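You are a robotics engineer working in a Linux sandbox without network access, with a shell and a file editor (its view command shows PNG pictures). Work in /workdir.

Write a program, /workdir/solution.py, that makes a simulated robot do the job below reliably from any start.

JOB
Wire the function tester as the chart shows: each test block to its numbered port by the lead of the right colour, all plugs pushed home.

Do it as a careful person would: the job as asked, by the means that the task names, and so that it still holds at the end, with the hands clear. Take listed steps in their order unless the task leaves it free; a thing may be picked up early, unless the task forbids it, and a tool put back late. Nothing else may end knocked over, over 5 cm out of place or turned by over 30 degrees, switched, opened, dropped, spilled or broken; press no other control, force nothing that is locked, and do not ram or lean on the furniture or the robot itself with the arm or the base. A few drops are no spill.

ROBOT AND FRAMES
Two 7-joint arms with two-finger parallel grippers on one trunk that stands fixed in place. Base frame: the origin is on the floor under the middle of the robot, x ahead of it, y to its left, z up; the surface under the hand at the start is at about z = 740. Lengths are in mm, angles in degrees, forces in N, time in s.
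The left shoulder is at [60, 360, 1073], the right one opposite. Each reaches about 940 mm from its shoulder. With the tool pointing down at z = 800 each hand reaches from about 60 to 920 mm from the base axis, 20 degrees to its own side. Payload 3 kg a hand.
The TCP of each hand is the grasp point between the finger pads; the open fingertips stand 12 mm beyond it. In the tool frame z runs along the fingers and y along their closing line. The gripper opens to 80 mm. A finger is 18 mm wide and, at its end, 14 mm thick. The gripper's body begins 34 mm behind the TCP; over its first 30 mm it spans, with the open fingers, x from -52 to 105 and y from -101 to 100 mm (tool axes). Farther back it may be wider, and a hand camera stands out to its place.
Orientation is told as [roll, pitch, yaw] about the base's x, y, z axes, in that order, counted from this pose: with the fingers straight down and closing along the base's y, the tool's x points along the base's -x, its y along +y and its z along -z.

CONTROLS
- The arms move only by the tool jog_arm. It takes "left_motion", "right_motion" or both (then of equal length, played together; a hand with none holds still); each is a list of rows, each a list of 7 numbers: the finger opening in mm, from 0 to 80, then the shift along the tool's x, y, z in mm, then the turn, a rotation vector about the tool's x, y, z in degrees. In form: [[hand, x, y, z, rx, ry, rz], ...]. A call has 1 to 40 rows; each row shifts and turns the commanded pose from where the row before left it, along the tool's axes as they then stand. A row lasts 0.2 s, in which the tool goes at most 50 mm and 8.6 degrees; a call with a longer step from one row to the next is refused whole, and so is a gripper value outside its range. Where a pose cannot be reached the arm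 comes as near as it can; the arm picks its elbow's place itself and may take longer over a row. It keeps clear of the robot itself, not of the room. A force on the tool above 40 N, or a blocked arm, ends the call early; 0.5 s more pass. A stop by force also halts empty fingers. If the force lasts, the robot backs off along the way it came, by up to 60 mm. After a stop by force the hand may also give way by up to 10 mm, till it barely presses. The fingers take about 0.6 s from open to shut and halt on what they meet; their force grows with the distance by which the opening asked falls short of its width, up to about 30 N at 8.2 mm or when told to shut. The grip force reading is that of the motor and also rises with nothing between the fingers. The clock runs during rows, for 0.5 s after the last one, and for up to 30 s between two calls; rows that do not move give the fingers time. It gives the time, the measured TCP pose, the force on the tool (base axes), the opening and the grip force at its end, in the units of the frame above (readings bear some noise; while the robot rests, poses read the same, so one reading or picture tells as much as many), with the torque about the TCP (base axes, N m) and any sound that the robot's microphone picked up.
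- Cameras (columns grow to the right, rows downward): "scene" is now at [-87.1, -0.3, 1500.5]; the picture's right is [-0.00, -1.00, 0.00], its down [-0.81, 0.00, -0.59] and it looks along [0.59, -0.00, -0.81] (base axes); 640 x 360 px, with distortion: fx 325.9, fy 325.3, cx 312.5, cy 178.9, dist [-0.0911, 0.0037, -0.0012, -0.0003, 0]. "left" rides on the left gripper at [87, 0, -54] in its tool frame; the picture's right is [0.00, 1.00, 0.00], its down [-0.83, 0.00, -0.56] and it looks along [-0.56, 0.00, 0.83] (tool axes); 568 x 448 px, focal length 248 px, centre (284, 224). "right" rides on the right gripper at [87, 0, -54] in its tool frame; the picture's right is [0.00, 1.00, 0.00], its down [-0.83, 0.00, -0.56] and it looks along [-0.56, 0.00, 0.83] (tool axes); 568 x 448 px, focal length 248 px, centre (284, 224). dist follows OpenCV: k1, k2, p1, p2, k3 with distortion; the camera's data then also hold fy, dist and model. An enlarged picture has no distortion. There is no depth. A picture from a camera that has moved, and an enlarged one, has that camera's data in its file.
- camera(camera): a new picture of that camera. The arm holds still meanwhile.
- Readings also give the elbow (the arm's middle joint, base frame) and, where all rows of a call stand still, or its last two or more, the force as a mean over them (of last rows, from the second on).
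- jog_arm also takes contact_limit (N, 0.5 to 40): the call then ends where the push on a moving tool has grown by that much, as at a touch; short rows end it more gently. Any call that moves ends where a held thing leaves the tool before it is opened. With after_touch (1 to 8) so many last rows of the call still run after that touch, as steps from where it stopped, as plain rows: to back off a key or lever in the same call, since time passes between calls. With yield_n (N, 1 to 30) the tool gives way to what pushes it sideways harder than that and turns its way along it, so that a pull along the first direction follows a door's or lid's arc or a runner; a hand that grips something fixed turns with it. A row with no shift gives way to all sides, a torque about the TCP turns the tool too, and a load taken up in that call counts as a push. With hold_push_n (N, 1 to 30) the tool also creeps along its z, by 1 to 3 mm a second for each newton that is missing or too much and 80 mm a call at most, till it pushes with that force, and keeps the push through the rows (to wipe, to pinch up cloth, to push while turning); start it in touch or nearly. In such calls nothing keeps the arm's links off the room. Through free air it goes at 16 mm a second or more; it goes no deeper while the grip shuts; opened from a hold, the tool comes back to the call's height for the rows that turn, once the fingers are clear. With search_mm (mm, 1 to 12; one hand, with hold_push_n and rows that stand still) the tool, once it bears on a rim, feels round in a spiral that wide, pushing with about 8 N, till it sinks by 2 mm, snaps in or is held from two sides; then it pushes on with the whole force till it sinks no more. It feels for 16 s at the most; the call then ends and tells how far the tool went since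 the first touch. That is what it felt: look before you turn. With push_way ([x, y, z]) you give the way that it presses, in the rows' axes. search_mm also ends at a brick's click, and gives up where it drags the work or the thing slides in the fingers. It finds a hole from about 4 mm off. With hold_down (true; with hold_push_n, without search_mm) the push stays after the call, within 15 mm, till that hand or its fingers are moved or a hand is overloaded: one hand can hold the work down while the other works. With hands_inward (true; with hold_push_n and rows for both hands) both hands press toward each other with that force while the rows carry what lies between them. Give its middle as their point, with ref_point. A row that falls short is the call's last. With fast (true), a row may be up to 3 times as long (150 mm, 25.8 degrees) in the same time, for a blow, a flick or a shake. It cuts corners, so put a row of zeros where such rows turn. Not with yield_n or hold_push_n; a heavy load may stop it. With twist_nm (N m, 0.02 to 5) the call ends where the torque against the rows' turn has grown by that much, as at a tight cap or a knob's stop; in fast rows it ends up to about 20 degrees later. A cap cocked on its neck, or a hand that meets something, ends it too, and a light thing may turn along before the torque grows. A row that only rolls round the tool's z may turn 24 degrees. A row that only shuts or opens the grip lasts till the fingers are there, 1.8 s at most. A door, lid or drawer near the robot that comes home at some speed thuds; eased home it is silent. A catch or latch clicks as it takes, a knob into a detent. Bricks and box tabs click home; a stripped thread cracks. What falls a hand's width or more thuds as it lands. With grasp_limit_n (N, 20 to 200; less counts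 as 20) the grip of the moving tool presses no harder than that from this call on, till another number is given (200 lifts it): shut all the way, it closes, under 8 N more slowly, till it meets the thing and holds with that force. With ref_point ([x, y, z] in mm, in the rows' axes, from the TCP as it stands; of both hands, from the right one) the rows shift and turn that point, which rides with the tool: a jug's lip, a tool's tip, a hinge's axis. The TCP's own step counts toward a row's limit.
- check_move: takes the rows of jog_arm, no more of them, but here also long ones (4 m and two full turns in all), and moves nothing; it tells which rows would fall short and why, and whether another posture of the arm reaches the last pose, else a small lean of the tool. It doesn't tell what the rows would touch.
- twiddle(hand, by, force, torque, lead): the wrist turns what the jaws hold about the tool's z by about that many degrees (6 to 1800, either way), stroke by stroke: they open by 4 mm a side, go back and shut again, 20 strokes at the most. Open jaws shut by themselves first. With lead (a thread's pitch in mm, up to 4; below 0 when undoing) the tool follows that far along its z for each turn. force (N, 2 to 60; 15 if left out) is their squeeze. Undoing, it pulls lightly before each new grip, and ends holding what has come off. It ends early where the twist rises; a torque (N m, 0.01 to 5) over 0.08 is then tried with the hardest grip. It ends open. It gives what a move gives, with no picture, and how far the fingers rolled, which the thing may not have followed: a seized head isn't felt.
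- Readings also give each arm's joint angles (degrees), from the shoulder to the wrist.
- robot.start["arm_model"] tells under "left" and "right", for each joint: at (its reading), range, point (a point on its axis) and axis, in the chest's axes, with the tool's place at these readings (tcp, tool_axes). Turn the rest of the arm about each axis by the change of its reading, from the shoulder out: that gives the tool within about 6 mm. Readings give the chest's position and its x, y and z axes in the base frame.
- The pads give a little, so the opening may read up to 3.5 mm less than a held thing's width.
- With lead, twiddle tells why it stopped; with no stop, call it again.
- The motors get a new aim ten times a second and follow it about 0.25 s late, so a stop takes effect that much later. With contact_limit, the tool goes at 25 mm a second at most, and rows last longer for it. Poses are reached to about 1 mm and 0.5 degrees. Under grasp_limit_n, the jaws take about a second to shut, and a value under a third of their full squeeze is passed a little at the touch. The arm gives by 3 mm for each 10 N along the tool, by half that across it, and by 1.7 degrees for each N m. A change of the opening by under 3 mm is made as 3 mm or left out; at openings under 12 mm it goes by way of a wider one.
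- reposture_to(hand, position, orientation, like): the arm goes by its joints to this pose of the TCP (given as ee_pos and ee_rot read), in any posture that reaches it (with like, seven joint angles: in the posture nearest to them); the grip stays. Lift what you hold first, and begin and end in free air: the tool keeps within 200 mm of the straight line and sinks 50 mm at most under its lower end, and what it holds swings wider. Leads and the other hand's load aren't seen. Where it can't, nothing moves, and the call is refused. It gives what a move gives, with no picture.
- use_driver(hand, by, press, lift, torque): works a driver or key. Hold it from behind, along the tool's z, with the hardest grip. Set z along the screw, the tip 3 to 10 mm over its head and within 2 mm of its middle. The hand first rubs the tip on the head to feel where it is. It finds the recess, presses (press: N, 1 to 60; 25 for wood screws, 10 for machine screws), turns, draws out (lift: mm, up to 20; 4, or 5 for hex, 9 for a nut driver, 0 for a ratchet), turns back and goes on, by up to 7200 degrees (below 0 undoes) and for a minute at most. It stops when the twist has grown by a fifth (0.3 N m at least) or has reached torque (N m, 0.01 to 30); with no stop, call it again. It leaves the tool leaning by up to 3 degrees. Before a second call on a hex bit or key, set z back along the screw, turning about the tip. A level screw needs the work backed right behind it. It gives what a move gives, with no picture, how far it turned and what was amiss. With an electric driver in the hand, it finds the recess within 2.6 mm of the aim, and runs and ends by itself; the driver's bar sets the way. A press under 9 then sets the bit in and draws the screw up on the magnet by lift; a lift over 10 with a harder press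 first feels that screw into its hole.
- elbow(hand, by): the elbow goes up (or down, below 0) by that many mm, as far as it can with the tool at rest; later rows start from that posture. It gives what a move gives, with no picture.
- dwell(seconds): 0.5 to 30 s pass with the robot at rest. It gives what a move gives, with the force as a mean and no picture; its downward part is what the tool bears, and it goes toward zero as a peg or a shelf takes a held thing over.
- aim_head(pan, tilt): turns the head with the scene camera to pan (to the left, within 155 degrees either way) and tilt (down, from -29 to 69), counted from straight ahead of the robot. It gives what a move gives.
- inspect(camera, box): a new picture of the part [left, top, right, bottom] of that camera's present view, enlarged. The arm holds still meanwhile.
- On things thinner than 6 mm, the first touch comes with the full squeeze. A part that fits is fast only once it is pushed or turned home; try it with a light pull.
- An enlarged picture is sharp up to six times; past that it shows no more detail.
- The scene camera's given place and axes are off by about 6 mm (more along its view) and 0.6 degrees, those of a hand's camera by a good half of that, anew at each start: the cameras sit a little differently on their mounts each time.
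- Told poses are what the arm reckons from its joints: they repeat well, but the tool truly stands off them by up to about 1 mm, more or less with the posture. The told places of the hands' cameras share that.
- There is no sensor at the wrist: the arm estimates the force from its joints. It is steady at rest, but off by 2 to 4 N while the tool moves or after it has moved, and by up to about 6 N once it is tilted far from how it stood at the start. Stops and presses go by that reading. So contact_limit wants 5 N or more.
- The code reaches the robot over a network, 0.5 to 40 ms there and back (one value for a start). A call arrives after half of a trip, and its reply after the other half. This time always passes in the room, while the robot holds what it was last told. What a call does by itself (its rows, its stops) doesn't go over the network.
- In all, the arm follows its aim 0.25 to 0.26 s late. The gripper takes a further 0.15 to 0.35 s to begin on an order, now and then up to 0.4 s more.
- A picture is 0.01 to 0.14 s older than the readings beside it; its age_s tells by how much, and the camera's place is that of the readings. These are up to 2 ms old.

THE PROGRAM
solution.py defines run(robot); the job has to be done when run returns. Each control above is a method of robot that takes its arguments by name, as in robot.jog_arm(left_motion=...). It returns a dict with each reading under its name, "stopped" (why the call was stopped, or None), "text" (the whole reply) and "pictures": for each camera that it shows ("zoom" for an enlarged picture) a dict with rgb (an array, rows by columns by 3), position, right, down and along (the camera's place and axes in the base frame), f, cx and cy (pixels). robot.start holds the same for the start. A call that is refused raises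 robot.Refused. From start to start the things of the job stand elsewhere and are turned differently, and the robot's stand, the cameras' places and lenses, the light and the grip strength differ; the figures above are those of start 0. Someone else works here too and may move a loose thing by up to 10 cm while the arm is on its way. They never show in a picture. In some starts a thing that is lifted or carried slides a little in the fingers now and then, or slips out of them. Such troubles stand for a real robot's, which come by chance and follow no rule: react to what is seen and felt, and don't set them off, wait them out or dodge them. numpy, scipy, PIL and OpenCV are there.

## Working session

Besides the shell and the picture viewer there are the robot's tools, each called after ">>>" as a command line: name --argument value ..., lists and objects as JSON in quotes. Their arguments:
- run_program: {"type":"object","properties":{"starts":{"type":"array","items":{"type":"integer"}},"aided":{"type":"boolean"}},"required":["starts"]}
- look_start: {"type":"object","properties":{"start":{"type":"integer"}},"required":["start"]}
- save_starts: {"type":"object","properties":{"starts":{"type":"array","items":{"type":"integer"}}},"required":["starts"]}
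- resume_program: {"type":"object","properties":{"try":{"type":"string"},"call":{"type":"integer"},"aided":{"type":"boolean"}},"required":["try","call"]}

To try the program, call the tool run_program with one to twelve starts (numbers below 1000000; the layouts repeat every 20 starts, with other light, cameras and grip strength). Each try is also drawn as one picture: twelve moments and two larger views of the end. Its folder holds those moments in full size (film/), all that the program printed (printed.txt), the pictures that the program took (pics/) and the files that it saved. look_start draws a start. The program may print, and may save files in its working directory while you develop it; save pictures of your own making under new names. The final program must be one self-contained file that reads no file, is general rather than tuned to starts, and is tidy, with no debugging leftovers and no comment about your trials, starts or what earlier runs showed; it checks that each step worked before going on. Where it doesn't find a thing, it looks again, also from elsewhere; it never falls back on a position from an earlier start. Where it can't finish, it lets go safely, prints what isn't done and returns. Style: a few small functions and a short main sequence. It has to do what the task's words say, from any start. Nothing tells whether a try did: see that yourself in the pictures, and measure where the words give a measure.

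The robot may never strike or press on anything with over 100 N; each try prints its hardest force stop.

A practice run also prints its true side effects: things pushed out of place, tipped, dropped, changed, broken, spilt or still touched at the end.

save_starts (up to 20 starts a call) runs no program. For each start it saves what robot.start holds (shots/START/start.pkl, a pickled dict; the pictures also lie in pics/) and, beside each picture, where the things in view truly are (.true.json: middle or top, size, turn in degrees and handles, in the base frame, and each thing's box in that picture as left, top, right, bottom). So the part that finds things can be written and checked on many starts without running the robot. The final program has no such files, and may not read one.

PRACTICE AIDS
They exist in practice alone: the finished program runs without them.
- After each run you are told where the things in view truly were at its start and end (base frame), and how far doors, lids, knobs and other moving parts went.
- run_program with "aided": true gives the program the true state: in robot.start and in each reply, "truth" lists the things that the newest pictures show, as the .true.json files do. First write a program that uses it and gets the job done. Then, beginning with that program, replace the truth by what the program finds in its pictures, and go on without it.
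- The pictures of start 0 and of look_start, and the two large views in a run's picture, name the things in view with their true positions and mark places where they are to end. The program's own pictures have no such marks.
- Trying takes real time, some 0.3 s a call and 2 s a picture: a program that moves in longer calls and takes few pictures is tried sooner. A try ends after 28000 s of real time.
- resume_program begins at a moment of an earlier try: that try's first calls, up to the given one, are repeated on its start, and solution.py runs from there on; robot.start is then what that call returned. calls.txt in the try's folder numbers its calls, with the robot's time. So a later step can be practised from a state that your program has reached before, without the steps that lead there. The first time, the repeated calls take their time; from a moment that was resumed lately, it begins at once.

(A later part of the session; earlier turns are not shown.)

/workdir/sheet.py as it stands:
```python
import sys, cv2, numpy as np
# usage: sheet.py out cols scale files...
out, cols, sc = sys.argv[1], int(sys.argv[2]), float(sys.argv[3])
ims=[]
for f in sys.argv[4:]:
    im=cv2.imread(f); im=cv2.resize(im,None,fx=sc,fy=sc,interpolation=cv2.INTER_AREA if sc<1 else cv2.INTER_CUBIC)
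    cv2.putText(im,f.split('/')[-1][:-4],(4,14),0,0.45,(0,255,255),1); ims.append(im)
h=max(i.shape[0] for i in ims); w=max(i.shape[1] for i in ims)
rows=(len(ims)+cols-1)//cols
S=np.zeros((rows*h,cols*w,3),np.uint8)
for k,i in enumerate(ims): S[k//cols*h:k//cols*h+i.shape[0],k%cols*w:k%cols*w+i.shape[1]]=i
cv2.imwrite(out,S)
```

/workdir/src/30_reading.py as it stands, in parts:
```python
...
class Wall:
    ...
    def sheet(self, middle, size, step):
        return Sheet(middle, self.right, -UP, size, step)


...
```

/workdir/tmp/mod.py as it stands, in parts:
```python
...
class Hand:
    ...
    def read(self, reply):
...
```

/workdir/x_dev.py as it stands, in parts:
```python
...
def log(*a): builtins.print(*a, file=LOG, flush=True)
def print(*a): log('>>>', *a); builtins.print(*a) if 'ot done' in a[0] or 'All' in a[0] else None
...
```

```bash
cd /workdir; for s in 10 3 7; do echo "== $s"; grep -E "^STEP|>>>|unreach" runs/013_start$s/log.txt | cut -c1-230 | head -48; done
```

```text
== 10
STEP 1 lay_out yellow 2 left cost 67 open 53 [487.6 226.5  12.7] 143 0 -> [403.1 201.3  21. ] 90 gap 84 1.4s
STEP 2 lay_out yellow 3 left cost 86 open 20 [480.1   6.7  14. ] 131 -9 -> [387.2  72.3  21. ] 90 gap 91 0.7s
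STEP 3 plug_in red 4 right cost 257 open 28 [ 447.2 -164.1   15.4] -90 15.0 -> [553.2  64.2  47.3] 0 gap 124 0.6s
>>> Trying otherwise: the plug did not snap in.
STEP 4 plug_in red 0 left cost 264 open 28 [449.3 357.2  15.4] 88 15.0 -> [553.1 404.1  47.3] 0 gap 122 0.6s
STEP 5 plug_in red 4 right cost 159 open 28 [451.5 -76.9  15.4] -94 15.0 -> [553.2  64.2  47.3] 0 gap 120 0.7s
STEP 6 lay_out white 7 left cost 55 open 20 [424.3  34.4  12.7] 82 0 -> [411.2 -38.7  21. ] 90 gap 147 0.8s
STEP 7 plug_in yellow 2 left cost 257 open 28 [403.2 235.6  15.4] 165 15.0 -> [553.1 214.1  47.3] 0 gap 168 0.6s
STEP 8 plug_in yellow 3 left cost 187 open 28 [421.3  91.7  19.9] 118 15.0 -> [553.2 109.2  51.8] 0 gap 150 0.5s
>>> Trying otherwise: the plug did not snap in.
STEP 9 plug_in white 9 right cost 278 open 28 [ 370.7 -327.6   15.4] -77 15.0 -> [ 553.3 -310.2   47.3] 0 gap 201 0.5s
STEP 10 plug_in white 7 left cost 179 open 28 [456.1  27.3  19.9] 156 15.0 -> [553.2 -70.5  51.8] 0 gap 115 0.5s
STEP 11 plug_in blue 1 left cost 292 open 28 [373.3 419.9  15.4] 82 15.0 -> [553.1 309.3  47.3] 0 gap 198 0.5s
STEP 12 plug_in blue 6 right cost 220 open 28 [ 313.6 -107.4   15.4] -97 15.0 -> [553.2 -25.7  47.3] 0 gap 258 0.5s
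STEP 13 plug_in green 8 right cost 303 open 28 [ 351.9 -210.4   15.4] -91 15.0 -> [ 553.3 -195.5   47.3] 0 gap 219 0.5s
STEP 14 plug_in green 5 left cost 204 open 28 [369.9 143.6  19.9] 101 15.0 -> [553.2  19.3  51.8] 0 gap 201 0.4s
STEP 15 lay_out yellow 3 left cost 155 open 33 [505.9 109.9  14. ] 134 -9 -> [443.1 242.3  21. ] 90 gap 65 0.9s
>>> Trying otherwise: the left hand did not get where it was sent.
STEP 16 lay_out yellow 3 right cost 184 open 53 [498.7 167.8  12.7] -158 0 -> [499.1 198.3  21. ] -90 gap 72 0.9s
>>> Trying otherwise: the right hand does not hold what it should.
STEP 17 lay_out yellow 3 right cost 188 open 68 [495.7 146.2  14. ] -149 -9 -> [483.1 250.3  21. ] -90 gap 75 0.9s
>>> Trying otherwise: the right hand does not hold what it should.
STEP 18 rake yellow 3 left cost 214 open 0 [524.6 114.6  14.1] 180 -10 -> [486.2 114.6  14.1] 180 gap 47 1.1s
STEP 19 plug_in yellow 3 left cost 179 open 28 [413.7 110.5  19.9] 56 15.0 -> [553.2 109.2  51.8] 0 gap 158 0.4s
>>> All leads are plugged in as the chart shows.
== 3
STEP 1 lay_out yellow 2 left cost 76 open 68 [441.4  86.8  12.7] 145 0 -> [386.6 106.7  21. ] 90 gap 81 1.9s
STEP 2 lay_out yellow 3 right cost 54 open 20 [ 426.8 -134.3   12.7] -67 0 -> [ 305.7 -268.1   21. ] -90 gap 95 1.6s
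>>> Trying otherwise: the right hand did not get where it was sent.
STEP 3 lay_out yellow 3 right cost 105 open 20 [404.7 -37.6  12.7] -88 0 -> [ 306.  -128.1   21. ] -90 gap 118 1.2s
STEP 4 rake red 0 left cost 205 open 0 [504.5 110.7  15.7] 0 35 -> [437.6 110.9  15.7] 0 gap 18 0.9s
STEP 5 lay_out red 0 left cost 87 open 43 [438.9 130.6  14. ] 116 -9 -> [386.7 180.7  21. ] 90 gap 84 1.3s
>>> Trying otherwise: the left hand did not get where it was sent.
STEP 6 lay_out red 0 left cost 92 open 53 [436.5 110.5  12.7] 137 0 -> [386.7 160.7  21. ] 90 gap 86 1.3s
STEP 7 lay_out red 4 right cost 128 open 53 [440.5 -97.2  12.7] -120 0 -> [ 369.8 -216.2   21. ] -90 gap 82 0.8s
STEP 8 lay_out red 4 right cost 53 open 20 [ 396.6 -292.    12.7] -37 0 -> [ 380.9 -354.4   21. ] -87 gap 125 0.7s
STEP 9 plug_in red 4 right cost 231 open 28 [ 383.8 -421.    15.4] -75 15.0 -> [504.5  63.3  46.7] 0 gap 137 0.6s
STEP 10 plug_in red 0 left cost 119 open 28 [414.4  99.2  15.4] 45 15.0 -> [505.3 403.   46.7] 0 gap 108 0.5s
STEP 11 plug_in green 8 right cost 260 open 28 [ 356.7 -307.1   15.4] -83 15.0 -> [ 503.8 -196.    46.7] 0 gap 165 0.5s
STEP 12 plug_in green 5 left cost 194 open 28 [326.6  96.6  19.9] 87 15.0 -> [504.3  18.5  51.2] 0 gap 196 0.5s
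STEP 13 plug_in yellow 3 left cost 204 open 28 [ 452.4 -215.2   19.9] -25 15.0 -> [504.6 108.3  51.2] 0 gap 69 0.5s
>>> Trying otherwise: the left hand did not get where it was sent.
STEP 14 plug_in yellow 2 left cost 285 open 28 [360.1  63.1  19.9] 67 15.0 -> [504.8 213.   51.2] 0 gap 162 0.5s
>>> Trying otherwise: the plug did not snap in.
STEP 15 plug_in blue 6 right cost 229 open 28 [ 407.9 -212.9   15.4] -79 15.0 -> [504.2 -26.4  46.7] 0 gap 114 0.5s
STEP 16 plug_in blue 1 left cost 175 open 28 [324.  306.9  15.4] 98 15.0 -> [505.  307.9  46.7] 0 gap 199 0.6s
STEP 17 lay_out yellow 3 left cost 127 open 20 [322.7  48.2  12.7] -32 0 -> [336.6  42.   21. ] -82 gap 200 0.7s
STEP 18 plug_in white 7 left cost 290 open 28 [353.6 220.8  19.9] 91 15.0 -> [504.1 -71.3  51.2] 0 gap 169 0.6s
STEP 19 plug_in white 9 right cost 161 open 28 [ 339.8 -156.1   15.4] -124 15.0 -> [ 503.5 -310.8   46.7] 0 gap 182 0.5s
STEP 20 lay_out yellow 3 left cost 72 open 20 [393.1   9.6  12.7] 115 0 -> [362.5  65.8  21. ] 90 gap 129 0.5s
>>> Trying otherwise: the yellow cord is no longer there.
STEP 21 lay_out yellow 3 left cost 83 open 20 [381.6  31.5  12.7] 121 0 -> [362.5  85.8  21. ] 90 gap 141 0.5s
>>> Trying otherwise: the yellow cord is no longer there.
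STEP 22 lay_out yellow 3 left cost 107 open 43 [371.4  48.8  12.7] 77 0 -> [362.6 105.8  21. ] 90 gap 151 0.5s
>>> Trying otherwise: the yellow cord is no longer there.
STEP 23 plug_in yellow 2 left cost 242 open 28 [411.8 268.8  19.9] 71 15.0 -> [504.8 213.   51.2] 0 gap 111 0.5s
>>> Trying otherwise: the left hand did not get where it was sent.
STEP 24 lay_out yellow 2 left cost 47 open 20 [397.1 207.5  12.7] 68 0 -> [354.8 210.8  21. ] 90 gap 126 0.8s
>>> Trying otherwise: the left hand did not get where it was sent.
STEP 25 lay_out yellow 3 left cost 97 open 68 [357.8  63.7  12.7] 45 0 -> [362.5  85.8  21. ] 90 gap 165 0.7s
>>> Trying otherwise: the yellow cord is no longer there.
STEP 26 lay_out yellow 2 left cost 56 open 20 [388.7 189.3  12.7] 59 0 -> [354.8 190.8  21. ] 90 gap 134 0.9s
>>> Trying otherwise: the left hand did not get where it was sent.
STEP 27 lay_out yellow 3 right cost 2069 open 20 [394.6  -0.6  12.7] -58 0 -> [362.4  55.8  21. ] -90 gap 128 0.9s
>>> Trying otherwise: the right hand did not get where it was sent.
STEP 28 lay_out yellow 3 left cost 2062 open 20 [372.9  17.6  12.7] 130 0 -> [362.4  53.8  21. ] 90 gap 149 1.2s
>>> Trying otherwise: the left hand does not hold what it should.
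STEP 29 lay_out yellow 3 left cost 2071 open 20 [359.4  33.4  12.7] 126 0 -> [362.5  73.8  21. ] 90 gap 163 1.1s
>>> Trying otherwise: the left hand does not hold what it should.
STEP 30 lay_out yellow 3 left cost 2071 open 20 [359.1  32.8  12.7] 127 0 -> [362.5  73.8  21. ] 90 gap 163 1.2s
>>> Trying otherwise: the left hand does not hold what it should.
STEP 31 lay_out yellow 3 left cost 2092 open 43 [345.3  59.4  12.7] 59 0 -> [362.6 103.8  21. ] 90 gap 177 1.2s
STEP 32 lay_out yellow 2 left cost 65 open 20 [417.5 165.   12.7] 40 0 -> [362.5 158.8  21. ] 90 gap 105 0.6s
>>> Trying otherwise: the left hand did not get where it was sent.
== 7
STEP 1 lay_out red 4 right cost 56 open 20 [ 517.8 -266.4   12.7] -90 0 -> [ 406.5 -330.4   21. ] -90 gap 105 1.2s
STEP 2 lay_out yellow 3 right cost 81 open 68 [ 546.5 -144.5   12.7] -149 0 -> [ 486.6 -158.5   21. ] -90 gap 76 1.3s
STEP 3 lay_out yellow 2 left cost 96 open 43 [528.1  38.6  12.7] 118 0 -> [382.6  40.6  21. ] 90 gap 95 0.7s
STEP 4 plug_in green 8 right cost 265 open 28 [ 458.7 -431.9   15.4] -85 15.0 -> [ 604.5 -294.1   47.3] 0 gap 164 0.5s
STEP 5 plug_in green 5 left cost 217 open 28 [433.7 -24.4  19.9] 95 15.0 -> [604.6 -79.3  51.8] 0 gap 189 0.6s
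STEP 6 plug_in yellow 3 right cost 267 open 28 [ 477.6 -191.4   19.9] -51 15.0 -> [604.6  10.5  51.8] 0 gap 145 0.5s
>>> Trying otherwise: the plug did not snap in.
STEP 7 plug_in white 9 right cost 274 open 28 [ 474.8 -279.3   19.9] -87 15.0 -> [ 604.5 -408.9   51.8] 0 gap 148 0.4s
STEP 8 plug_in yellow 2 left cost 264 open 28 [443.1  32.9  15.4] -21 15.0 -> [604.6 115.1  47.3] 0 gap 180 0.5s
STEP 9 plug_in yellow 3 right cost 180 open 28 [ 489.9 -174.9   19.9] -73 15.0 -> [604.6  10.5  51.8] 0 gap 133 0.6s
STEP 10 plug_in white 7 left cost 182 open 28 [471.6 -34.5  19.9] 88 15.0 -> [ 604.6 -169.2   51.8] 0 gap 151 0.5s
STEP 11 plug_in red 4 right cost 287 open 28 [ 415.1 -408.2   15.4] -119 15.0 -> [604.6 -34.4  47.3] 0 gap 207 0.4s
>>> Trying otherwise: the plug did not snap in.
STEP 12 plug_in blue 1 left cost 309 open 28 [429.9 180.9  15.4] 82 15.0 -> [604.7 209.9  47.3] 0 gap 193 0.5s
STEP 13 plug_in blue 6 right cost 213 open 28 [ 385.5 -243.7   15.4] -105 15.0 -> [ 604.6 -124.3   47.3] 0 gap 237 0.4s
STEP 14 lay_out red 4 right cost 47 open 20 [ 453.9 -367.9   12.7] -76 0 -> [ 382.5 -326.4   21. ] -90 gap 169 0.7s
>>> Trying otherwise: the red cord is no longer there.
STEP 15 lay_out red 4 right cost 58 open 20 [ 445.1 -339.2   12.7] -77 0 -> [ 382.5 -296.4   21. ] -90 gap 177 0.7s
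STEP 16 lay_out red 4 right cost 78 open 20 [ 590.5 -619.6   12.7] -60 0 -> [ 462.4 -538.4   21. ] -90 gap 32 2.2s
>>> Trying otherwise: the red cord is no longer there.
STEP 17 lay_out red 0 right cost 64 open 20 [ 475.6 -366.2   12.7] -95 0 -> [ 414.5 -367.4   21. ] -90 gap 147 0.6s
  unreach left [ 571.9 -656.   755.4] 101 15.0 [604.6 -34.4 787.3] 0 left hand would fall short: row 7, 8, 9, 10, 11, 12, 13, 14, 15 (row 7: the arm is stretched; short by 134.0 mm and 9.0 degrees; another posture of the arm reach
STEP 18 plug_in red 0 left cost 354 open 28 [ 445.  -267.7   19.9] 63 15.0 -> [604.7 304.9  51.8] 0 gap 178 1.5s
STEP 19 plug_in red 4 right cost 206 open 28 [ 464.8 -159.1   19.9] -128 15.0 -> [604.6 -34.4  51.8] 0 gap 158 0.4s
>>> Trying otherwise: the plug did not snap in.
STEP 20 lay_out red 4 right cost 85 open 20 [457.6 -64.8  12.7] -66 0 -> [422.6 -44.4  21. ] -90 gap 165 0.7s
>>> Trying otherwise: the right hand did not get where it was sent.
STEP 21 plug_in red 4 left cost 236 open 28 [ 442.6 -259.8   19.9] 77 15.0 -> [604.6 -34.4  51.8] 0 gap 180 0.6s
>>> Trying otherwise: the left hand did not get where it was sent.
STEP 22 lay_out red 4 right cost 37 open 20 [ 447.6 -328.5   12.7] -77 0 -> [ 457.  -360.5   21. ] -27 gap 175 0.9s
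>>> Trying otherwise: the right hand did not get where it was sent.
STEP 23 lay_out red 4 right cost 74 open 20 [ 463.1 -389.2   12.7] -73 0 -> [ 498.3 -307.6   21. ] -23 gap 159 0.5s
STEP 24 plug_in red 4 left cost 234 open 28 [ 401.8 -209.3   15.4] 132 15.0 -> [604.6 -34.4  47.3] 0 gap 221 0.5s
>>> Trying otherwise: the left hand did not get where it was sent.
STEP 25 lay_out red 4 right cost 47 open 33 [ 443.1 -242.2   12.7] -185 0 -> [ 449.8 -140.4   21. ] -160 gap 179 0.7s
STEP 26 plug_in red 4 right cost 232 open 28 [ 400.3 -143.8   15.4] -185 15.0 -> [604.6 -34.4  47.3] 0 gap 222 1.1s
>>> Trying otherwise: the plug did not snap in.
STEP 27 lay_out red 4 right cost 39 open 20 [ 456.  -142.3   12.7] -140 0 -> [ 391.  -136.4   21. ] -90 gap 167 0.5s
STEP 28 plug_in red 4 right cost 202 open 28 [ 369.9 -132.5   15.4] -46 15.0 -> [604.6 -34.4  47.3] 0 gap 253 0.4s
>>> Trying otherwise: the right hand does not hold what it should.
STEP 29 plug_in red 4 right cost 2203 open 28 [ 369.2 -131.2   15.4] -48 15.0 -> [604.6 -34.4  47.3] 0 gap 253 0.4s
>>> Trying otherwise: the right hand does not hold what it should.
STEP 30 plug_in red 4 right cost 4203 open 28 [ 369.  -130.4   15.4] -49 15.0 -> [604.6 -34.4  47.3] 0 gap 254 0.4s
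>>> Trying otherwise: the right hand does not hold what it should.
STEP 31 plug_in red 4 right cost 6204 open 28 [ 367.7 -127.6   15.4] -51 15.0 -> [604.6 -34.4  47.3] 0 gap 255 0.5s
>>> Trying otherwise: the right hand does not hold what it should.
STEP 32 plug_in red 4 right cost 8206 open 28 [ 365.6 -125.5   15.4] -55 15.0 -> [604.6 -34.4  47.3] 0 gap 257 0.4s
>>> Trying otherwise: the right hand does not hold what it should.
```

```bash
cd /workdir && cat > ms.sh <<'E'
#!/bin/bash
# ms.sh rundir first last [scale cols]
cd /workdir; f=""; for i in $(seq -w $(printf %02d $2) $(printf %02d $3)); do [ -f runs/$1/m$i.jpg ] && f="$f runs/$1/m$i.jpg"; done; [ $3 -ge 90 ] && f="$f runs/$1/end.jpg"; python3 sheet.py tmp/a.png ${5:-3} ${4:-0.5} $f
E
chmod +x ms.sh; ./ms.sh 013_start3 1 24
```

```text
(no output)
```

View /workdir/tmp/a.png

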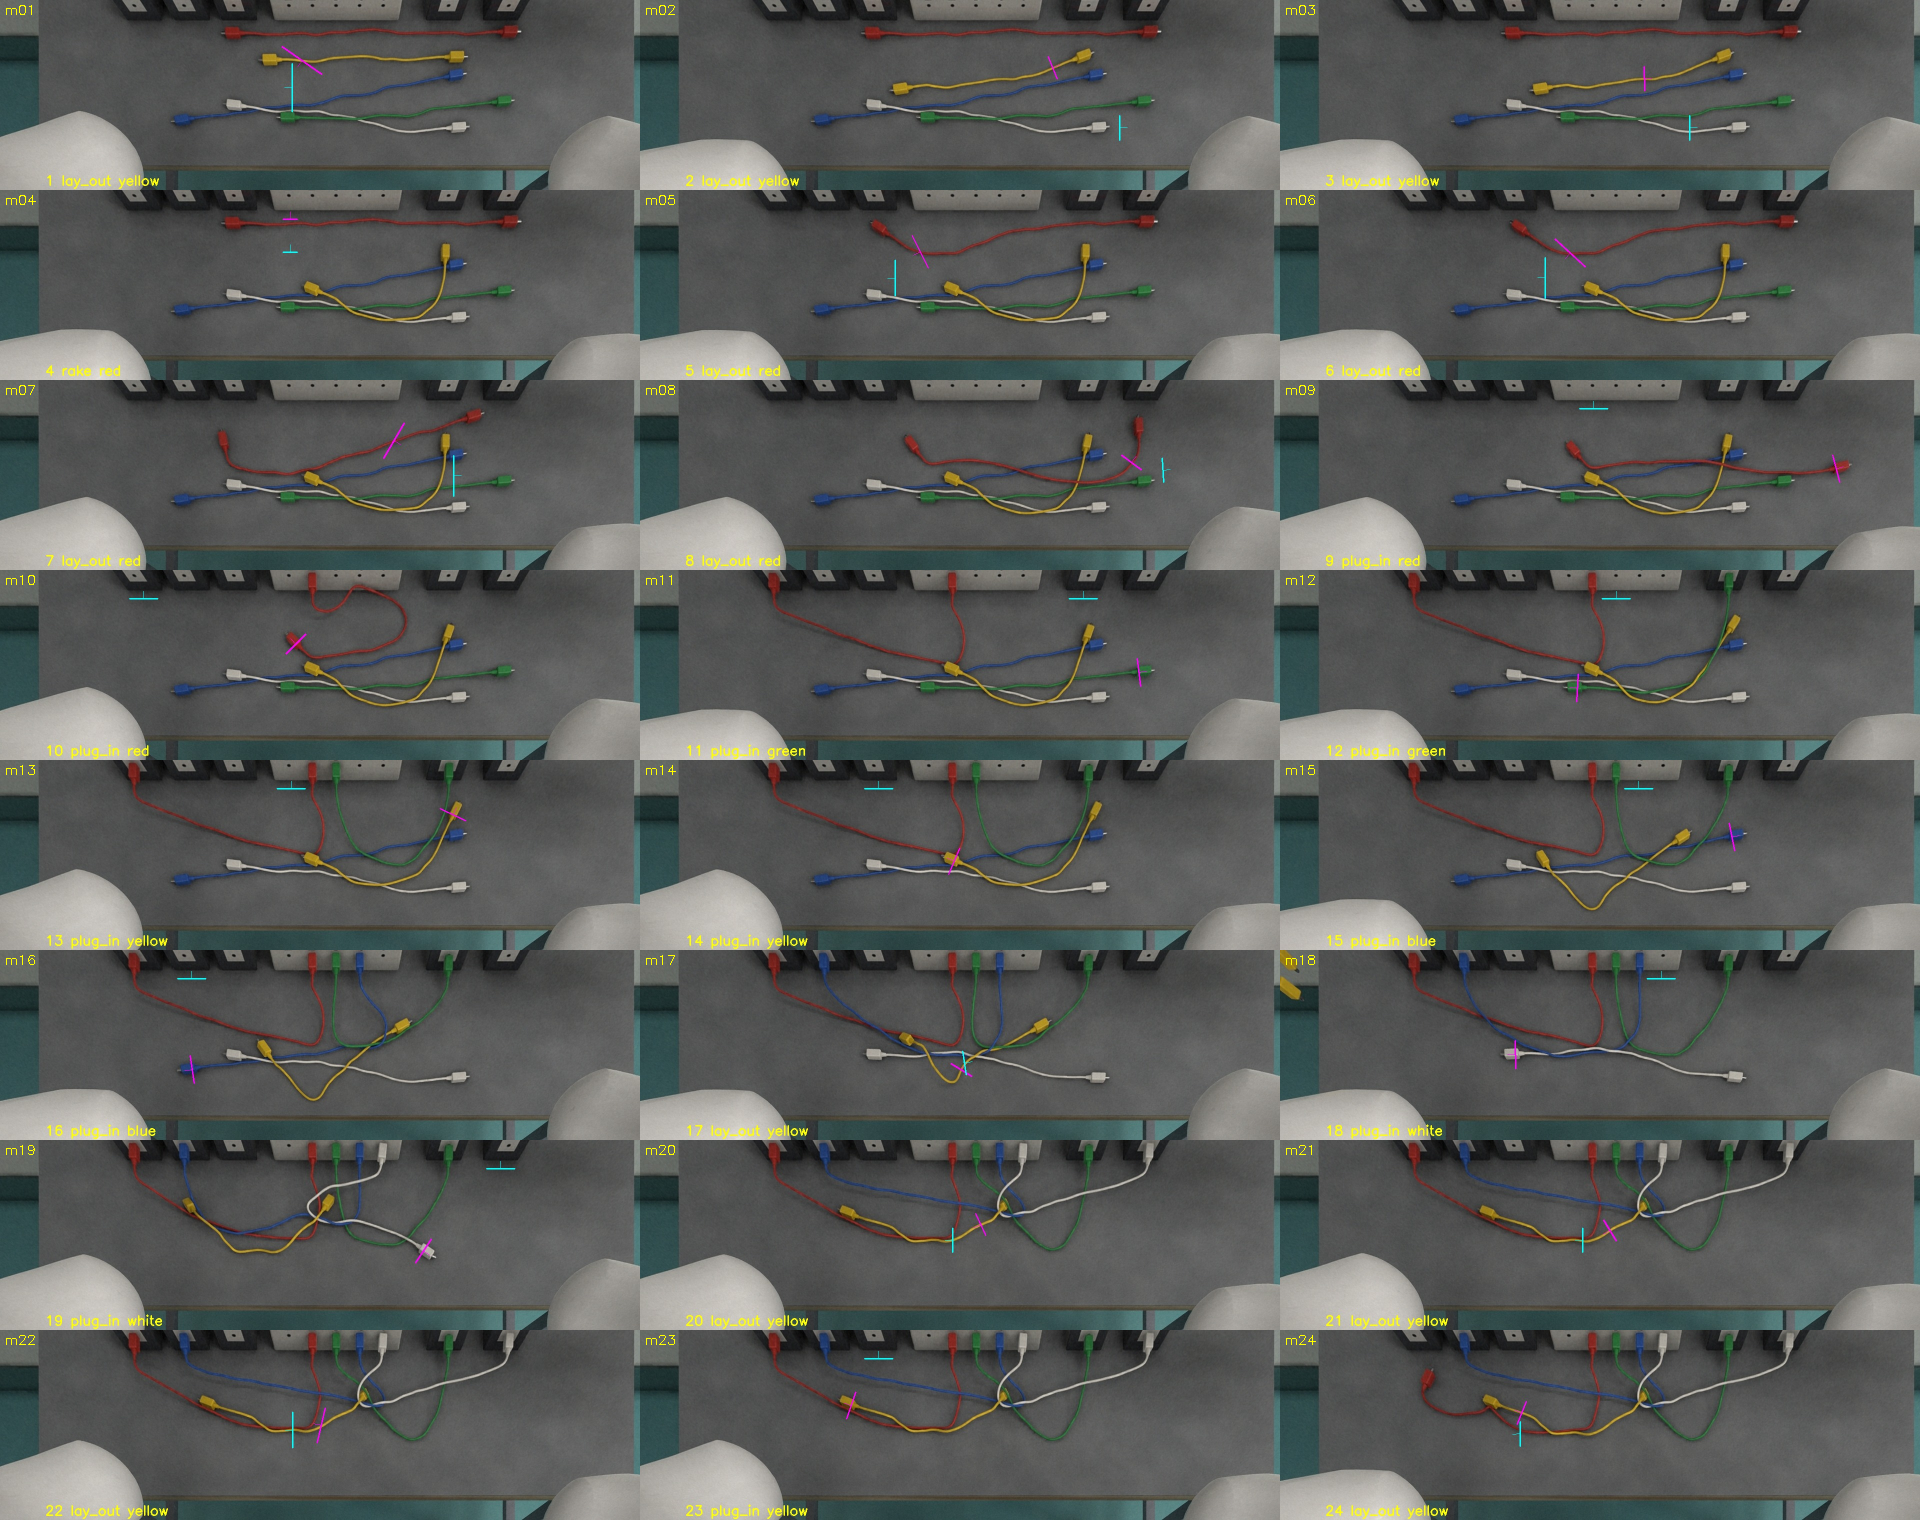

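```bash
cd /workdir && cat > stp.sh <<'E'
#!/bin/bash
# stp.sh rundir steps...
d=$1; shift; for n in "$@"; do awk -v n=$n '/^STEP/{p=($2==n)} p' /workdir/runs/$d/log.txt | sed -e 's/{.contact_limit.: \([0-9]*\)}/c\1/' -e "s/  */ /g" -e 's/stopped in row/stop/' | cut -c1-${W:-210}; done
E
chmod +x stp.sh; ./stp.sh 013_start3 2 5 9 14 17; W=400 ./stp.sh 013_start10 3 8
```

```text
STEP 2 lay_out yellow 3 right cost 54 open 20 [ 426.8 -134.3 12.7] -67 0 -> [ 305.7 -268.1 21. ] -90 gap 95 1.6s
 84s r 17 [ 425.8 -134.3 87.2] -67 0 w 20.2 F [ 0.5 -0.5 -0.3] [ 16 10 14 150 -8 20 -75] 
 85s r 2 [ 427. -134.8 58.4] -67 0 w 20.2 F [ 0.7 0.9 -0.4] [ 18 15 10 149 -13 14 -71] stop 2 (right hand): the force on the tool passed its limit at 40 N (the readings are from after the stop); the commanded p
>>> Trying otherwise: the right hand did not get where it was sent.
 86s r 3 [ 428.3 -134.6 149.3] -67 0 w 20.2 F [ 0. 0.3 -0.9] [ 13 0 17 149 0 31 -81] 
 90s r 15 [ 379.7 -539.6 321.5] -180 0 w 20.2 F [-0.2 0.4 -1.5] [-27 -31 -2 151 -1 60 -28] 
STEP 5 lay_out red 0 left cost 87 open 43 [438.9 130.6 14. ] 116 -9 -> [386.7 180.7 21. ] 90 gap 84 1.3s
 147s l 14 [438.3 131.3 88.7] 116 -9 w 43.1 F [-0.6 0.8 0. ] [ 32 11 1 151 24 10 -53] 
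 148s l 2 [438.6 131.4 39.4] 116 -9 w 43.1 F [-1.4 0.2 0.9] [ 26 20 8 149 30 3 -60] 
 149s l 1 c8 [438.1 131. 36.5] 116 -9 w 43.1 F [-1.3 0.9 0.3] [ 26 21 8 149 30 2 -60] stop 1 (left hand): the force on the tool passed its limit at 40 N (the readings are from after the stop); the commanded pos
>>> Trying otherwise: the left hand did not get where it was sent.
 150s l 3 [438.9 131.4 151. ] 116 -9 w 43.1 F [-0.3 -0.2 -0.1] [ 33 0 -2 153 14 20 -45] 
 153s l 12 [379.4 539.6 320.1] 180 0 w 43.1 F [-0.8 -0.5 0.3] [-10 -33 -17 151 -10 61 -20] 
STEP 9 plug_in red 4 right cost 231 open 28 [ 383.8 -421. 15.4] -75 15.0 -> [504.5 63.3 46.7] 0 gap 137 0.6s
 238s r 16 [ 383.3 -421.9 89.7] -75 15 w 28.1 F [ 1. -0.4 0.6] [ 12 -1 -28 165 -61 15 -60] 
 239s r 2 [ 385.8 -422.2 39.5] -77 15 w 28.1 F [-0.1 1.5 -0.4] [ 13 14 -29 159 -78 6 -40] 
 241s r 1 c8 [ 385.6 -421.9 15.9] -77 15 w 28.1 F [ 1.1 0.2 -1.3] [ 16 21 -32 154 -89 1 -26] 
 242s r 3 [ 385.3 -421.9 15.9] -77 15 w 14.3 F [ 1. 0.6 -0.9] [ 16 21 -32 154 -89 1 -26] 
 267s r 17 c12 [484.5 63.1 45.7] -1 15 w 14.3 F [0.2 0. 0.2] [ 37 34 6 119 -41 20 -98] 
 268s r 1 [482.2 62.9 46.8] 0 15 w 14.3 F [ 0.5 0.3 -0.6] [ 37 33 6 119 -42 20 -98] 
 270s r 1 c6 [494.3 64.7 47.6] 0 15 w 14.3 F [-0.9 1.4 -1.8] [ 36 34 7 117 -41 21 -100] stop 1 (right hand): the force on the tool changed by as much as was asked; the commanded pose now lies on the row's line,
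 273s r 5 {'hold_push_n': 20, 'search_mm': 6} [503.2 65.2 48.1] 0 14 w 14.3 F [-1.5 0.7 -0.6] [ 34 35 8 115 -39 23 -103] stop 5 (right hand): it sank and bears again, or is held from two sides; the commanded po
 275s r 3 [503.2 65.3 48.1] 0 14 w 24.4 F [-0.2 1. -1.1] [ 34 35 8 115 -39 23 -103] 
 276s r 3 [503.4 64.7 89.2] 0 14 w 24.4 F [ 0.4 -0.1 -1.2] [ 31 30 12 118 -36 26 -106] 
 277s r 2 [503.9 65.1 149.9] 0 14 w 24.4 F [ 0. 0. -1.5] [ 28 23 16 119 -31 31 -111] 
 281s r 18 [ 407.7 -409.4 282.5] -141 3 w 24.4 F [ 0.6 -0.1 0.7] [ -2 -30 -4 155 -4 57 -43] 
 282s r 5 [ 381.6 -540.8 318.5] -180 0 w 24.4 F [0.5 1.5 0.5] [-18 -31 -10 150 -6 60 -24] 
STEP 14 plug_in yellow 2 left cost 285 open 28 [360.1 63.1 19.9] 67 15.0 -> [504.8 213. 51.2] 0 gap 162 0.5s
 430s l 17 [359. 63.3 88.2] 67 15 w 28.0 F [-1.7 0.3 1.1] [ 7 14 38 145 -40 36 -32] 
 431s l 2 [357.3 60.8 40.1] 64 15 w 28.0 F [-1.5 -0.8 0.6] [ 11 23 32 142 -52 34 -25] 
 433s l 1 c8 [357.5 60.7 20.2] 64 15 w 28.0 F [-1.7 -0.1 -0.6] [ 13 26 29 141 -57 32 -21] 
 434s l 3 [357.5 60.7 20.4] 64 15 w 14.1 F [-1.6 0.4 0.5] [ 13 26 29 141 -57 32 -21] 
 447s l 12 c12 [483. 213.5 52.2] 0 15 w 14.1 F [-0.4 0.6 -0.2] [-13 22 22 143 -85 10 -89] 
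 448s l 1 [482.8 212.6 51.2] 0 15 w 14.1 F [ 0. 0.5 -0.3] [-13 22 22 143 -85 10 -89] 
 449s l 1 c6 [489.4 213.4 51.9] 0 15 w 14.1 F [-7.2 4.5 2.9] [-13 23 22 142 -84 9 -91] stop 1 (left hand): the force on the tool changed by as much as was asked; the commanded pose now lies on the row's line, a
 457s l 5 {'hold_push_n': 20, 'search_mm': 6} [495.1 213.5 53.8] 0 12 w 14.1 F [-3.7 1. -3. ] [ -16 23 25 142 -70 11 -104] stop 5 (left hand): it sank and bears again, or is held from two sides; the commanded p
 464s l 5 {'hold_push_n': 28, 'search_mm': 10} [495. 214.4 54.1] -2 11 w 14.1 F [-1.4 0.6 -3.2] [ -17 23 27 142 -68 13 -109] stop 5 (left hand): it sank and bears again, or is held from two sides; the commanded
 466s l 1 c20 [475.8 214.5 53.8] -2 11 w 14.1 F [-0.3 0.7 -0.8] [ -17 21 26 145 -70 10 -106] 
 475s l 10 c15 [356.6 60.7 90.1] 64 15 w 14.1 F [0.2 0.5 0.1] [ 6 13 39 145 -41 35 -34] 
 479s l 2 c8 [356.9 61.4 22.7] 64 15 w 14.1 F [-1.8 -0.5 1.5] [ 12 26 29 141 -57 32 -21] 
 480s l 3 [356.9 61.3 22.7] 64 15 w 28.1 F [-1. -0.6 1. ] [ 12 26 30 141 -57 33 -21] 
 482s l 5 [357.2 61.7 90.5] 64 15 w 28.1 F [-2.1 0.4 -1.3] [ 6 13 38 145 -41 36 -34] 
>>> Trying otherwise: the plug did not snap in.
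 483s l 2 [357.5 62. 150.2] 64 15 w 28.1 F [-0.9 1.2 0.1] [ 3 0 44 147 -22 39 -49] 
 486s l 15 [379.7 539.6 322.2] 180 0 w 28.1 F [-0.6 0.4 -0.9] [-37 -32 7 151 4 60 -32] heard: thud
STEP 17 lay_out yellow 3 left cost 127 open 20 [322.7 48.2 12.7] -32 0 -> [336.6 42. 21. ] -82 gap 200 0.7s
 565s l 18 [342.4 212.3 207.3] 39 0 w 20.2 F [-0.1 1.4 0.4] [ 43 -30 -18 168 -14 42 -103] 
 568s l 11 [323.3 48.6 90.4] -32 0 w 20.2 F [0.1 1. 0.8] [ 71 7 -19 154 7 18 -167] 
 569s l 2 [320. 44.5 40.5] -32 0 w 20.2 F [-0.1 1.1 0.6] [ 67 17 -12 152 21 11 -177] 
 571s l 1 c8 [321.3 44.8 12.2] -32 0 w 20.2 F [0.4 1. 0.3] [ 63 23 -8 149 24 7 -179] 
 572s l 3 [321.3 44.7 12.3] -32 0 w 2.7 F [0.5 0.8 0.2] [ 63 23 -8 150 24 7 -179] 
 577s l 9 c10 [336.1 42.5 90.4] -82 0 w 2.7 F [-1.3 1. 0.5] [ 35 8 12 152 -6 18 -208] 
 581s l 2 c8 [336.9 42.2 20.6] -82 0 w 2.7 F [0.2 1.2 1.7] [ 33 22 10 148 -24 10 -195] 
 582s l 3 [336.8 42.1 20.7] -83 0 w 19.7 F [0.8 1.1 1.2] [ 33 22 10 148 -24 10 -195] 
 584s l 5 [336.5 42.4 90.3] -83 0 w 19.7 F [-0.4 0.7 0.1] [ 19 9 26 151 -13 19 -204] 
 585s l 2 [336.9 41.7 149.8] -83 0 w 19.7 F [-0.2 -0.3 -1.8] [ -56 5 104 151 -10 30 -206] 
 590s l 18 [359.8 312.7 243.8] 61 0 w 19.7 F [ 0.7 0.3 -0.3] [-132 49 136 166 -36 60 -81] 
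 593s l 15 [378.3 539.5 322. ] 180 0 w 19.7 F [ 0.4 0.3 -0.6] [-147 55 127 148 -42 77 7] 
STEP 3 plug_in red 4 right cost 257 open 28 [ 447.2 -164.1 15.4] -90 15.0 -> [553.2 64.2 47.3] 0 gap 124 0.6s
 109s r 14 [ 445.9 -163.6 88.7] -90 15 w 27.7 F [-0.1 0.1 -0.8] [ 2 14 25 142 -33 37 -32] 
 110s r 2 [ 447.5 -163.1 39.5] -90 15 w 27.7 F [-0.5 0.3 0. ] [ 5 22 20 140 -43 32 -25] 
 112s r 1 c8 [ 447.4 -163.3 15.7] -91 15 w 27.7 F [1.1 0.5 0. ] [ 5 26 20 138 -47 31 -20] 
 113s r 3 [ 447.3 -163.1 15.6] -91 15 w 14.4 F [1. 1.4 1.3] [ 5 26 20 138 -47 31 -20] 
 128s r 16 c12 [531.5 64.7 46.6] 0 15 w 14.4 F [ 0.6 0.3 -0.9] [ 11 43 31 109 -61 33 -93] 
 129s r 1 [530.6 64.2 47.9] 0 15 w 14.4 F [ 0.9 0.2 -0.9] [ 12 43 31 110 -61 33 -92] 
 130s r 1 c6 [544.8 65.1 48. ] 0 15 w 14.4 F [-0.6 0.7 -0.8] [ 11 44 31 107 -61 33 -95] stop 1 (right hand): the force on the tool changed by as much as was asked; the commanded pose now lies on the row's line, as far along as the tool got
 139s r 5 {'hold_push_n': 20, 'search_mm': 6} [549.7 65. 50.8] 0 12 w 14.4 F [-0.2 0.5 -1.3] [ 10 45 32 106 -57 36 -99] stop 5 (right hand): it sank and bears again, or is held from two sides; the commanded pose is now the measured one the right tool went since the first touch: [3.7, 0.0, 2.8]
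 144s r 5 {'hold_push_n': 28, 'search_mm': 10} [550. 65. 51.3] 1 11 w 14.4 F [ 0.6 0.1 -1.5] [ 10 45 33 105 -55 38 -102] stop 5 (right hand): it sank and bears again, or is held from two sides; the commanded pose is now the measured one the right tool went since the first touch: [0.3, -0.1, 0.5]
 146s r 1 c20 [530.4 65.5 51.3] 1 11 w 14.4 F [ 0.9 0.2 -1.4] [ 9 44 33 109 -55 35 -99] 
 157s r 13 c15 [ 447.7 -163.9 89.6] -90 15 w 14.4 F [ 1.9 1.1 -0.8] [ 3 13 25 142 -33 36 -32] 
 161s r 2 c8 [ 447.8 -163.6 18.8] -90 15 w 14.4 F [ 0.9 0.4 -0.5] [ 7 26 18 139 -46 30 -22] 
 162s r 3 [ 447.8 -163.6 18.8] -90 15 w 28.5 F [ 0.7 0.4 -0.6] [ 7 25 18 139 -46 30 -22] 
 164s r 5 [ 448.1 -164.1 89.3] -90 15 w 28.5 F [ 0.6 -0.3 -2.4] [ 3 13 24 142 -33 36 -33] 
>>> Trying otherwise: the plug did not snap in.
 165s r 2 [ 448.1 -164. 150. ] -90 15 w 28.5 F [ 1.8 0.6 -0.5] [ 1 3 28 143 -21 42 -42] 
 168s r 12 [ 381.2 -540.4 321. ] -180 0 w 28.5 F [ 0.8 2. -0.4] [-29 -31 0 151 0 60 -29] 
STEP 8 plug_in yellow 3 left cost 187 open 28 [421.3 91.7 19.9] 118 15.0 -> [553.2 109.2 51.8] 0 gap 150 0.5s
 305s l 15 [419.4 90.6 90.1] 118 15 w 28.5 F [0.3 1.4 1.3] [ 24 16 13 136 -14 42 -12] 
 306s l 2 [420.4 90.1 40.2] 127 15 w 28.5 F [0. 1.1 2.1] [ 25 24 11 134 -14 37 -3] 
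 308s l 1 c8 [421. 89.7 19.8] 127 15 w 28.5 F [-0.2 2. 0.5] [ 26 27 10 134 -16 34 -2] 
 309s l 3 [421. 89.6 20.2] 127 15 w 14.0 F [-0.1 2. 1.6] [ 26 27 10 134 -16 34 -2] 
 317s l 18 c12 [531.4 110. 89.1] 1 15 w 14.0 F [-2.4 0.9 -0.2] [ 5 22 18 134 -50 15 -109] 
 319s l 1 c12 [530.6 109.9 51.2] 0 15 w 14.0 F [-0.3 1.9 1.9] [ 10 27 12 131 -58 12 -102] 
 320s l 1 [532.1 109.2 51.2] 0 15 w 14.0 F [-1. 3.1 2.2] [ 10 28 12 131 -58 12 -102] 
 320s l 1 [530.7 109.3 52. ] 0 15 w 14.0 F [-0.6 3.4 1.5] [ 10 27 12 131 -58 13 -102] 
 322s l 1 c6 [541.4 109.4 51.3] 0 15 w 14.0 F [-1.1 2. -0.2] [ 9 28 13 130 -57 13 -104] stop 1 (left hand): the force on the tool changed by as much as was asked; the commanded pose now lies on the row's line, as far along as the tool got
 337s l 5 {'hold_push_n': 20, 'search_mm': 6} [543.2 110.2 43.6] 0 14 w 14.0 F [-4.1 3. 0.6] [ 7 30 14 129 -56 13 -106] stop 5 (left hand): it sank and bears again, or is held from two sides; the commanded pose is now the measured one the left tool went since the first touch: [1.8, 1.0, -7.6]
 345s l 5 {'hold_push_n': 28, 'search_mm': 10} [543.5 111.3 43.9] -3 13 w 14.0 F [-3.8 2.3 0. ] [ 6 30 16 129 -55 14 -110] stop 5 (left hand): it sank and bears again, or is held from two sides; the commanded pose is now the measured one the left tool went since the first touch: [0.0, 1.2, 0.4]
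 346s l 1 c20 [524.2 111.2 43.7] -3 13 w 14.0 F [2.3 3.1 0.5] [ 7 28 14 132 -57 13 -107] 
 352s l 18 c15 [427. 91.2 89.9] 119 15 w 14.0 F [0.2 1.6 1.2] [ 21 16 15 136 -15 42 -11] 
 353s l 1 c15 [420.5 89.5 90.6] 127 15 w 14.0 F [ 1.7 2.7 -0.9] [ 21 16 16 136 -11 42 -6] 
 356s l 2 c8 [421.1 90.4 22.7] 127 15 w 14.0 F [-1.3 2. 1.4] [ 23 26 12 134 -18 34 -1] 
 358s l 3 [421.1 90.4 22.7] 127 15 w 28.1 F [-0.9 1.8 1.3] [ 23 26 12 134 -18 34 -1] 
 359s l 5 [420.9 91. 89.7] 127 15 w 28.1 F [-1. 1. -0.9] [ 21 16 15 136 -12 42 -5] 
>>> Trying otherwise: the plug did not snap in.
 360s l 2 [420.8 90.9 150.1] 127 15 w 28.1 F [-0.3 2.6 -1.2] [ 20 8 17 136 -8 50 -9] 
 363s l 13 [379.1 539.7 319.3] 180 0 w 28.1 F [-0.1 -0.2 0.9] [-14 -32 -14 151 -8 60 -21] 
```

```bash
cd /workdir && cat > ins.py <<'E'
import sys,re,numpy as np
# insertion table: grip height, touch and end relative to the planned seat
for d in sys.argv[1:]:
    L=open(f'/workdir/runs/{d}/log.txt').read().split('STEP ')[1:]
    for s in L:
        h=s.split('\n')[0]
        if 'plug_in' not in h or 'hold_push' not in s: continue
        V=lambda t:np.array(list(map(float,t.split())))
        seat=V(re.findall(r'\[([^\]]*)\]',h)[1]); lines=s.split('\n'); k=[i for i,l in enumerate(lines) if 'hold_push' in l]
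        P=lambda l:(V(re.search(r'\[([^\]]*)\]',l).group(1))-seat).round(1)
        print(d[-3:],h.split(' cost')[0].replace('plug_in ',''),'deep' if seat[2]<49.5 else 'shal',P(lines[k[0]-1]),[(str(P(lines[i])),re.search(r'\] (-?\d+ -?\d+) w',lines[i]).group(1)) for i in k],'snap' if 'heard: snap' in s else 'FAIL')
E
python3 ins.py 013_start10 013_start3 013_start7 013_start2 | sed 's/  */ /g'
```

```text
t10 3 red 4 right deep [-8.4 0.9 0.7] [('[-3.5 0.8 3.5]', '0 12'), ('[-3.2 0.8 4. ]', '1 11')] FAIL
t10 4 red 0 left deep [-9.5 0.4 0. ] [('[-1.5 0.7 0.7]', '0 14')] snap
t10 5 red 4 right deep [-9.6 1. 0.8] [('[0.4 1.1 1.2]', '0 14')] snap
t10 7 yellow 2 left deep [-9. 0.6 0.1] [('[0.2 0.8 1.3]', '-1 12')] snap
t10 8 yellow 3 left shal [-11.8 0.2 -0.5] [('[-10. 1. -8.2]', '0 14'), ('[-9.7 2.1 -7.9]', '-3 13')] FAIL
t10 9 white 9 right deep [-9.8 0.2 0. ] [('[0. 0.4 1.2]', '0 13')] snap
t10 10 white 7 left shal [-9.1 -0.4 0.9] [('[1. 0.8 2.2]', '-1 12')] snap
t10 11 blue 1 left deep [-11.4 0.3 -0.4] [('[-2.3 0.5 -0.1]', '0 14')] snap
t10 12 blue 6 right deep [-9.4 0.6 0.3] [('[-0.1 0.7 0.5]', '0 14')] snap
t10 13 green 8 right deep [-8.3 0.7 0.1] [('[-2.7 1.3 1.8]', '-2 13'), ('[ 1.5 -1.7 1.8]', '3 12')] snap
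t10 14 green 5 left shal [-12.1 -0.1 0.3] [('[-2. 0.5 1.7]', '0 12')] snap
t10 19 yellow 3 left shal [-12.6 -0.1 -0.6] [('[-6.8 0.5 -2.8]', '0 13'), ('[-2.2 0.7 -1.4]', '-2 11')] snap
rt3 9 red 4 right deep [-10.2 1.4 0.9] [('[-1.3 1.9 1.4]', '0 14')] snap
rt3 10 red 0 left deep [-10.4 0.8 0.1] [('[-1.3 1.5 2.2]', '-1 11')] snap
rt3 11 green 8 right deep [-8.6 1. 0.8] [('[0.7 1.4 1.7]', '-1 13')] snap
rt3 12 green 5 left shal [-13.7 -0.8 0.9] [('[-3.5 -0.2 2.7]', '-1 12')] snap
rt3 14 yellow 2 left shal [-15.4 0.4 0.7] [('[-9.7 0.5 2.6]', '0 12'), ('[-9.8 1.4 2.9]', '-2 11')] FAIL
rt3 15 blue 6 right deep [-10. 1.5 1.7] [('[-0.7 1.3 2.6]', '0 13')] snap
rt3 16 blue 1 left deep [-12.8 1.2 0.5] [('[-3.3 1.2 1.7]', '-1 13')] snap
rt3 18 white 7 left shal [-9.2 0.2 0.5] [('[-0.4 0.4 1. ]', '-1 13')] snap
rt3 19 white 9 right deep [-9.3 0.8 0.3] [('[0.1 1.4 1. ]', '-1 14')] snap
rt7 4 green 8 right deep [-12. 0.4 0.9] [('[-1.9 0.2 1.2]', '0 14')] snap
rt7 5 green 5 left shal [-10.4 -0.6 1.4] [('[-0.6 -0.7 2.1]', '0 13')] snap
rt7 6 yellow 3 right shal [-12. 0.8 1.4] [('[-6.6 1.4 10.2]', '1 14'), ('[ 6.4 2.5 20.1]', '1 11')] FAIL
rt7 7 white 9 right shal [-10.9 0.3 -4.7] [('[-1.1 0.5 -3.6]', '0 12')] snap
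rt7 8 yellow 2 left deep [-8.3 0.3 0.6] [('[1.4 0.6 1.6]', '-2 13')] snap
rt7 9 yellow 3 right shal [-12. 0.5 1.3] [('[-2.1 0.5 2.3]', '0 13')] snap
rt7 10 white 7 left shal [-9.6 -0.2 0. ] [('[-1.3 -0.5 0.8]', '0 13')] snap
rt7 11 red 4 right deep [-12.1 0.9 0.7] [('[-6.8 0.8 2.2]', '0 12'), ('[-6.9 1.2 2.5]', '0 10')] FAIL
rt7 12 blue 1 left deep [-11.6 0.2 1.1] [('[-1.8 0.4 1.4]', '0 14')] snap
rt7 13 blue 6 right deep [-10.8 0.3 0.3] [('[-1.2 0.4 0.5]', '1 14')] snap
rt7 18 red 0 left shal [-10.7 0. -0.6] [('[-0.8 0.4 0.3]', '-1 12')] snap
rt7 19 red 4 right shal [-12.3 -0.3 -0.4] [('[-6.8 -0.5 10.8]', '2 13'), ('[ 7.6 1.1 20.3]', '0 7')] FAIL
rt7 26 red 4 right deep [-12.5 0.8 0.2] [('[-8.7 0.3 0.9]', '1 13'), ('[-8.4 0.4 2.1]', '0 11')] FAIL
rt2 5 yellow 2 left deep [-9.8 -1.3 -0.3] [('[-2.4 -1.1 -0.2]', '-1 14')] snap
rt2 6 yellow 3 right shal [-15.9 -0.5 -0.6] [('[-10.1 -0.6 0.7]', '0 13'), ('[-10. -1.6 1.3]', '2 12')] FAIL
rt2 7 red 4 right deep [-13.9 -0.4 -0.7] [('[-8.6 -0.4 2.6]', '0 13'), ('[-8.4 -0.9 3.4]', '2 11')] FAIL
rt2 9 yellow 3 right shal [-13.8 -0.8 -0.8] [('[-4.4 -0.7 -0.6]', '0 14')] snap
rt2 10 white 7 left deep [-15.5 -0.4 -0.4] [('[-5.8 0.6 0.8]', '-2 13')] snap
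rt2 11 green 8 right shal [-13.5 0.6 0.2] [('[-3.1 1. 0.7]', '0 13')] snap
rt2 13 blue 6 right deep [-15.1 0. -0.6] [('[-6. 0. 0.4]', '0 13')] snap
rt2 15 white 9 right deep [-13.4 1.7 -0.5] [('[-3.6 2.3 -0.1]', '-1 14')] snap
rt2 16 red 4 right deep [-15.1 -0.4 -0.7] [('[-5.8 -0.8 -0.2]', '0 14')] snap
rt2 19 blue 1 left deep [-11.9 -0.7 1. ] [('[-10.1 1.3 3.4]', '-3 10'), ('[-10. 1.8 4.2]', '-5 8')] FAIL
rt2 21 blue 1 left deep [-13.8 -0.7 0. ] [('[-8.2 -0.2 0.8]', '0 12'), ('[-8.2 0.3 1.1]', '-2 12')] FAIL
rt2 32 red 0 left deep [-12.8 -0.4 0.5] [('[-10.3 -2. 0.6]', '2 15'), ('[-10.4 -0.9 1.2]', '0 13')] FAIL
rt2 38 green 5 left shal [-10.4 -1. 0.1] [('[-8.2 0.8 5.3]', '-1 15'), ('[-8. -0.4 5.9]', '1 15')] FAIL
rt2 41 green 5 left deep [-10.7 -0.9 1.3] [('[-7.7 -0.8 2.8]', '-1 13'), ('[-6.9 -2. 5.5]', '-1 8')] FAIL
rt2 43 green 5 left deep [-11.8 -0.6 0.2] [('[-9.5 -0.1 1.4]', '-2 14'), ('[-9.7 0.5 2.4]', '-3 13')] FAIL
rt2 45 green 5 right deep [-14.1 -0.8 0.6] [('[-11.3 -1.2 0.8]', '0 14'), ('[-11. -0.4 1. ]', '1 10')] FAIL
rt2 52 blue 1 left deep [-13. -1.1 0.8] [('[-7.9 -1.1 1.8]', '0 12'), ('[-8.2 -0.1 2.1]', '-2 12')] FAIL
```

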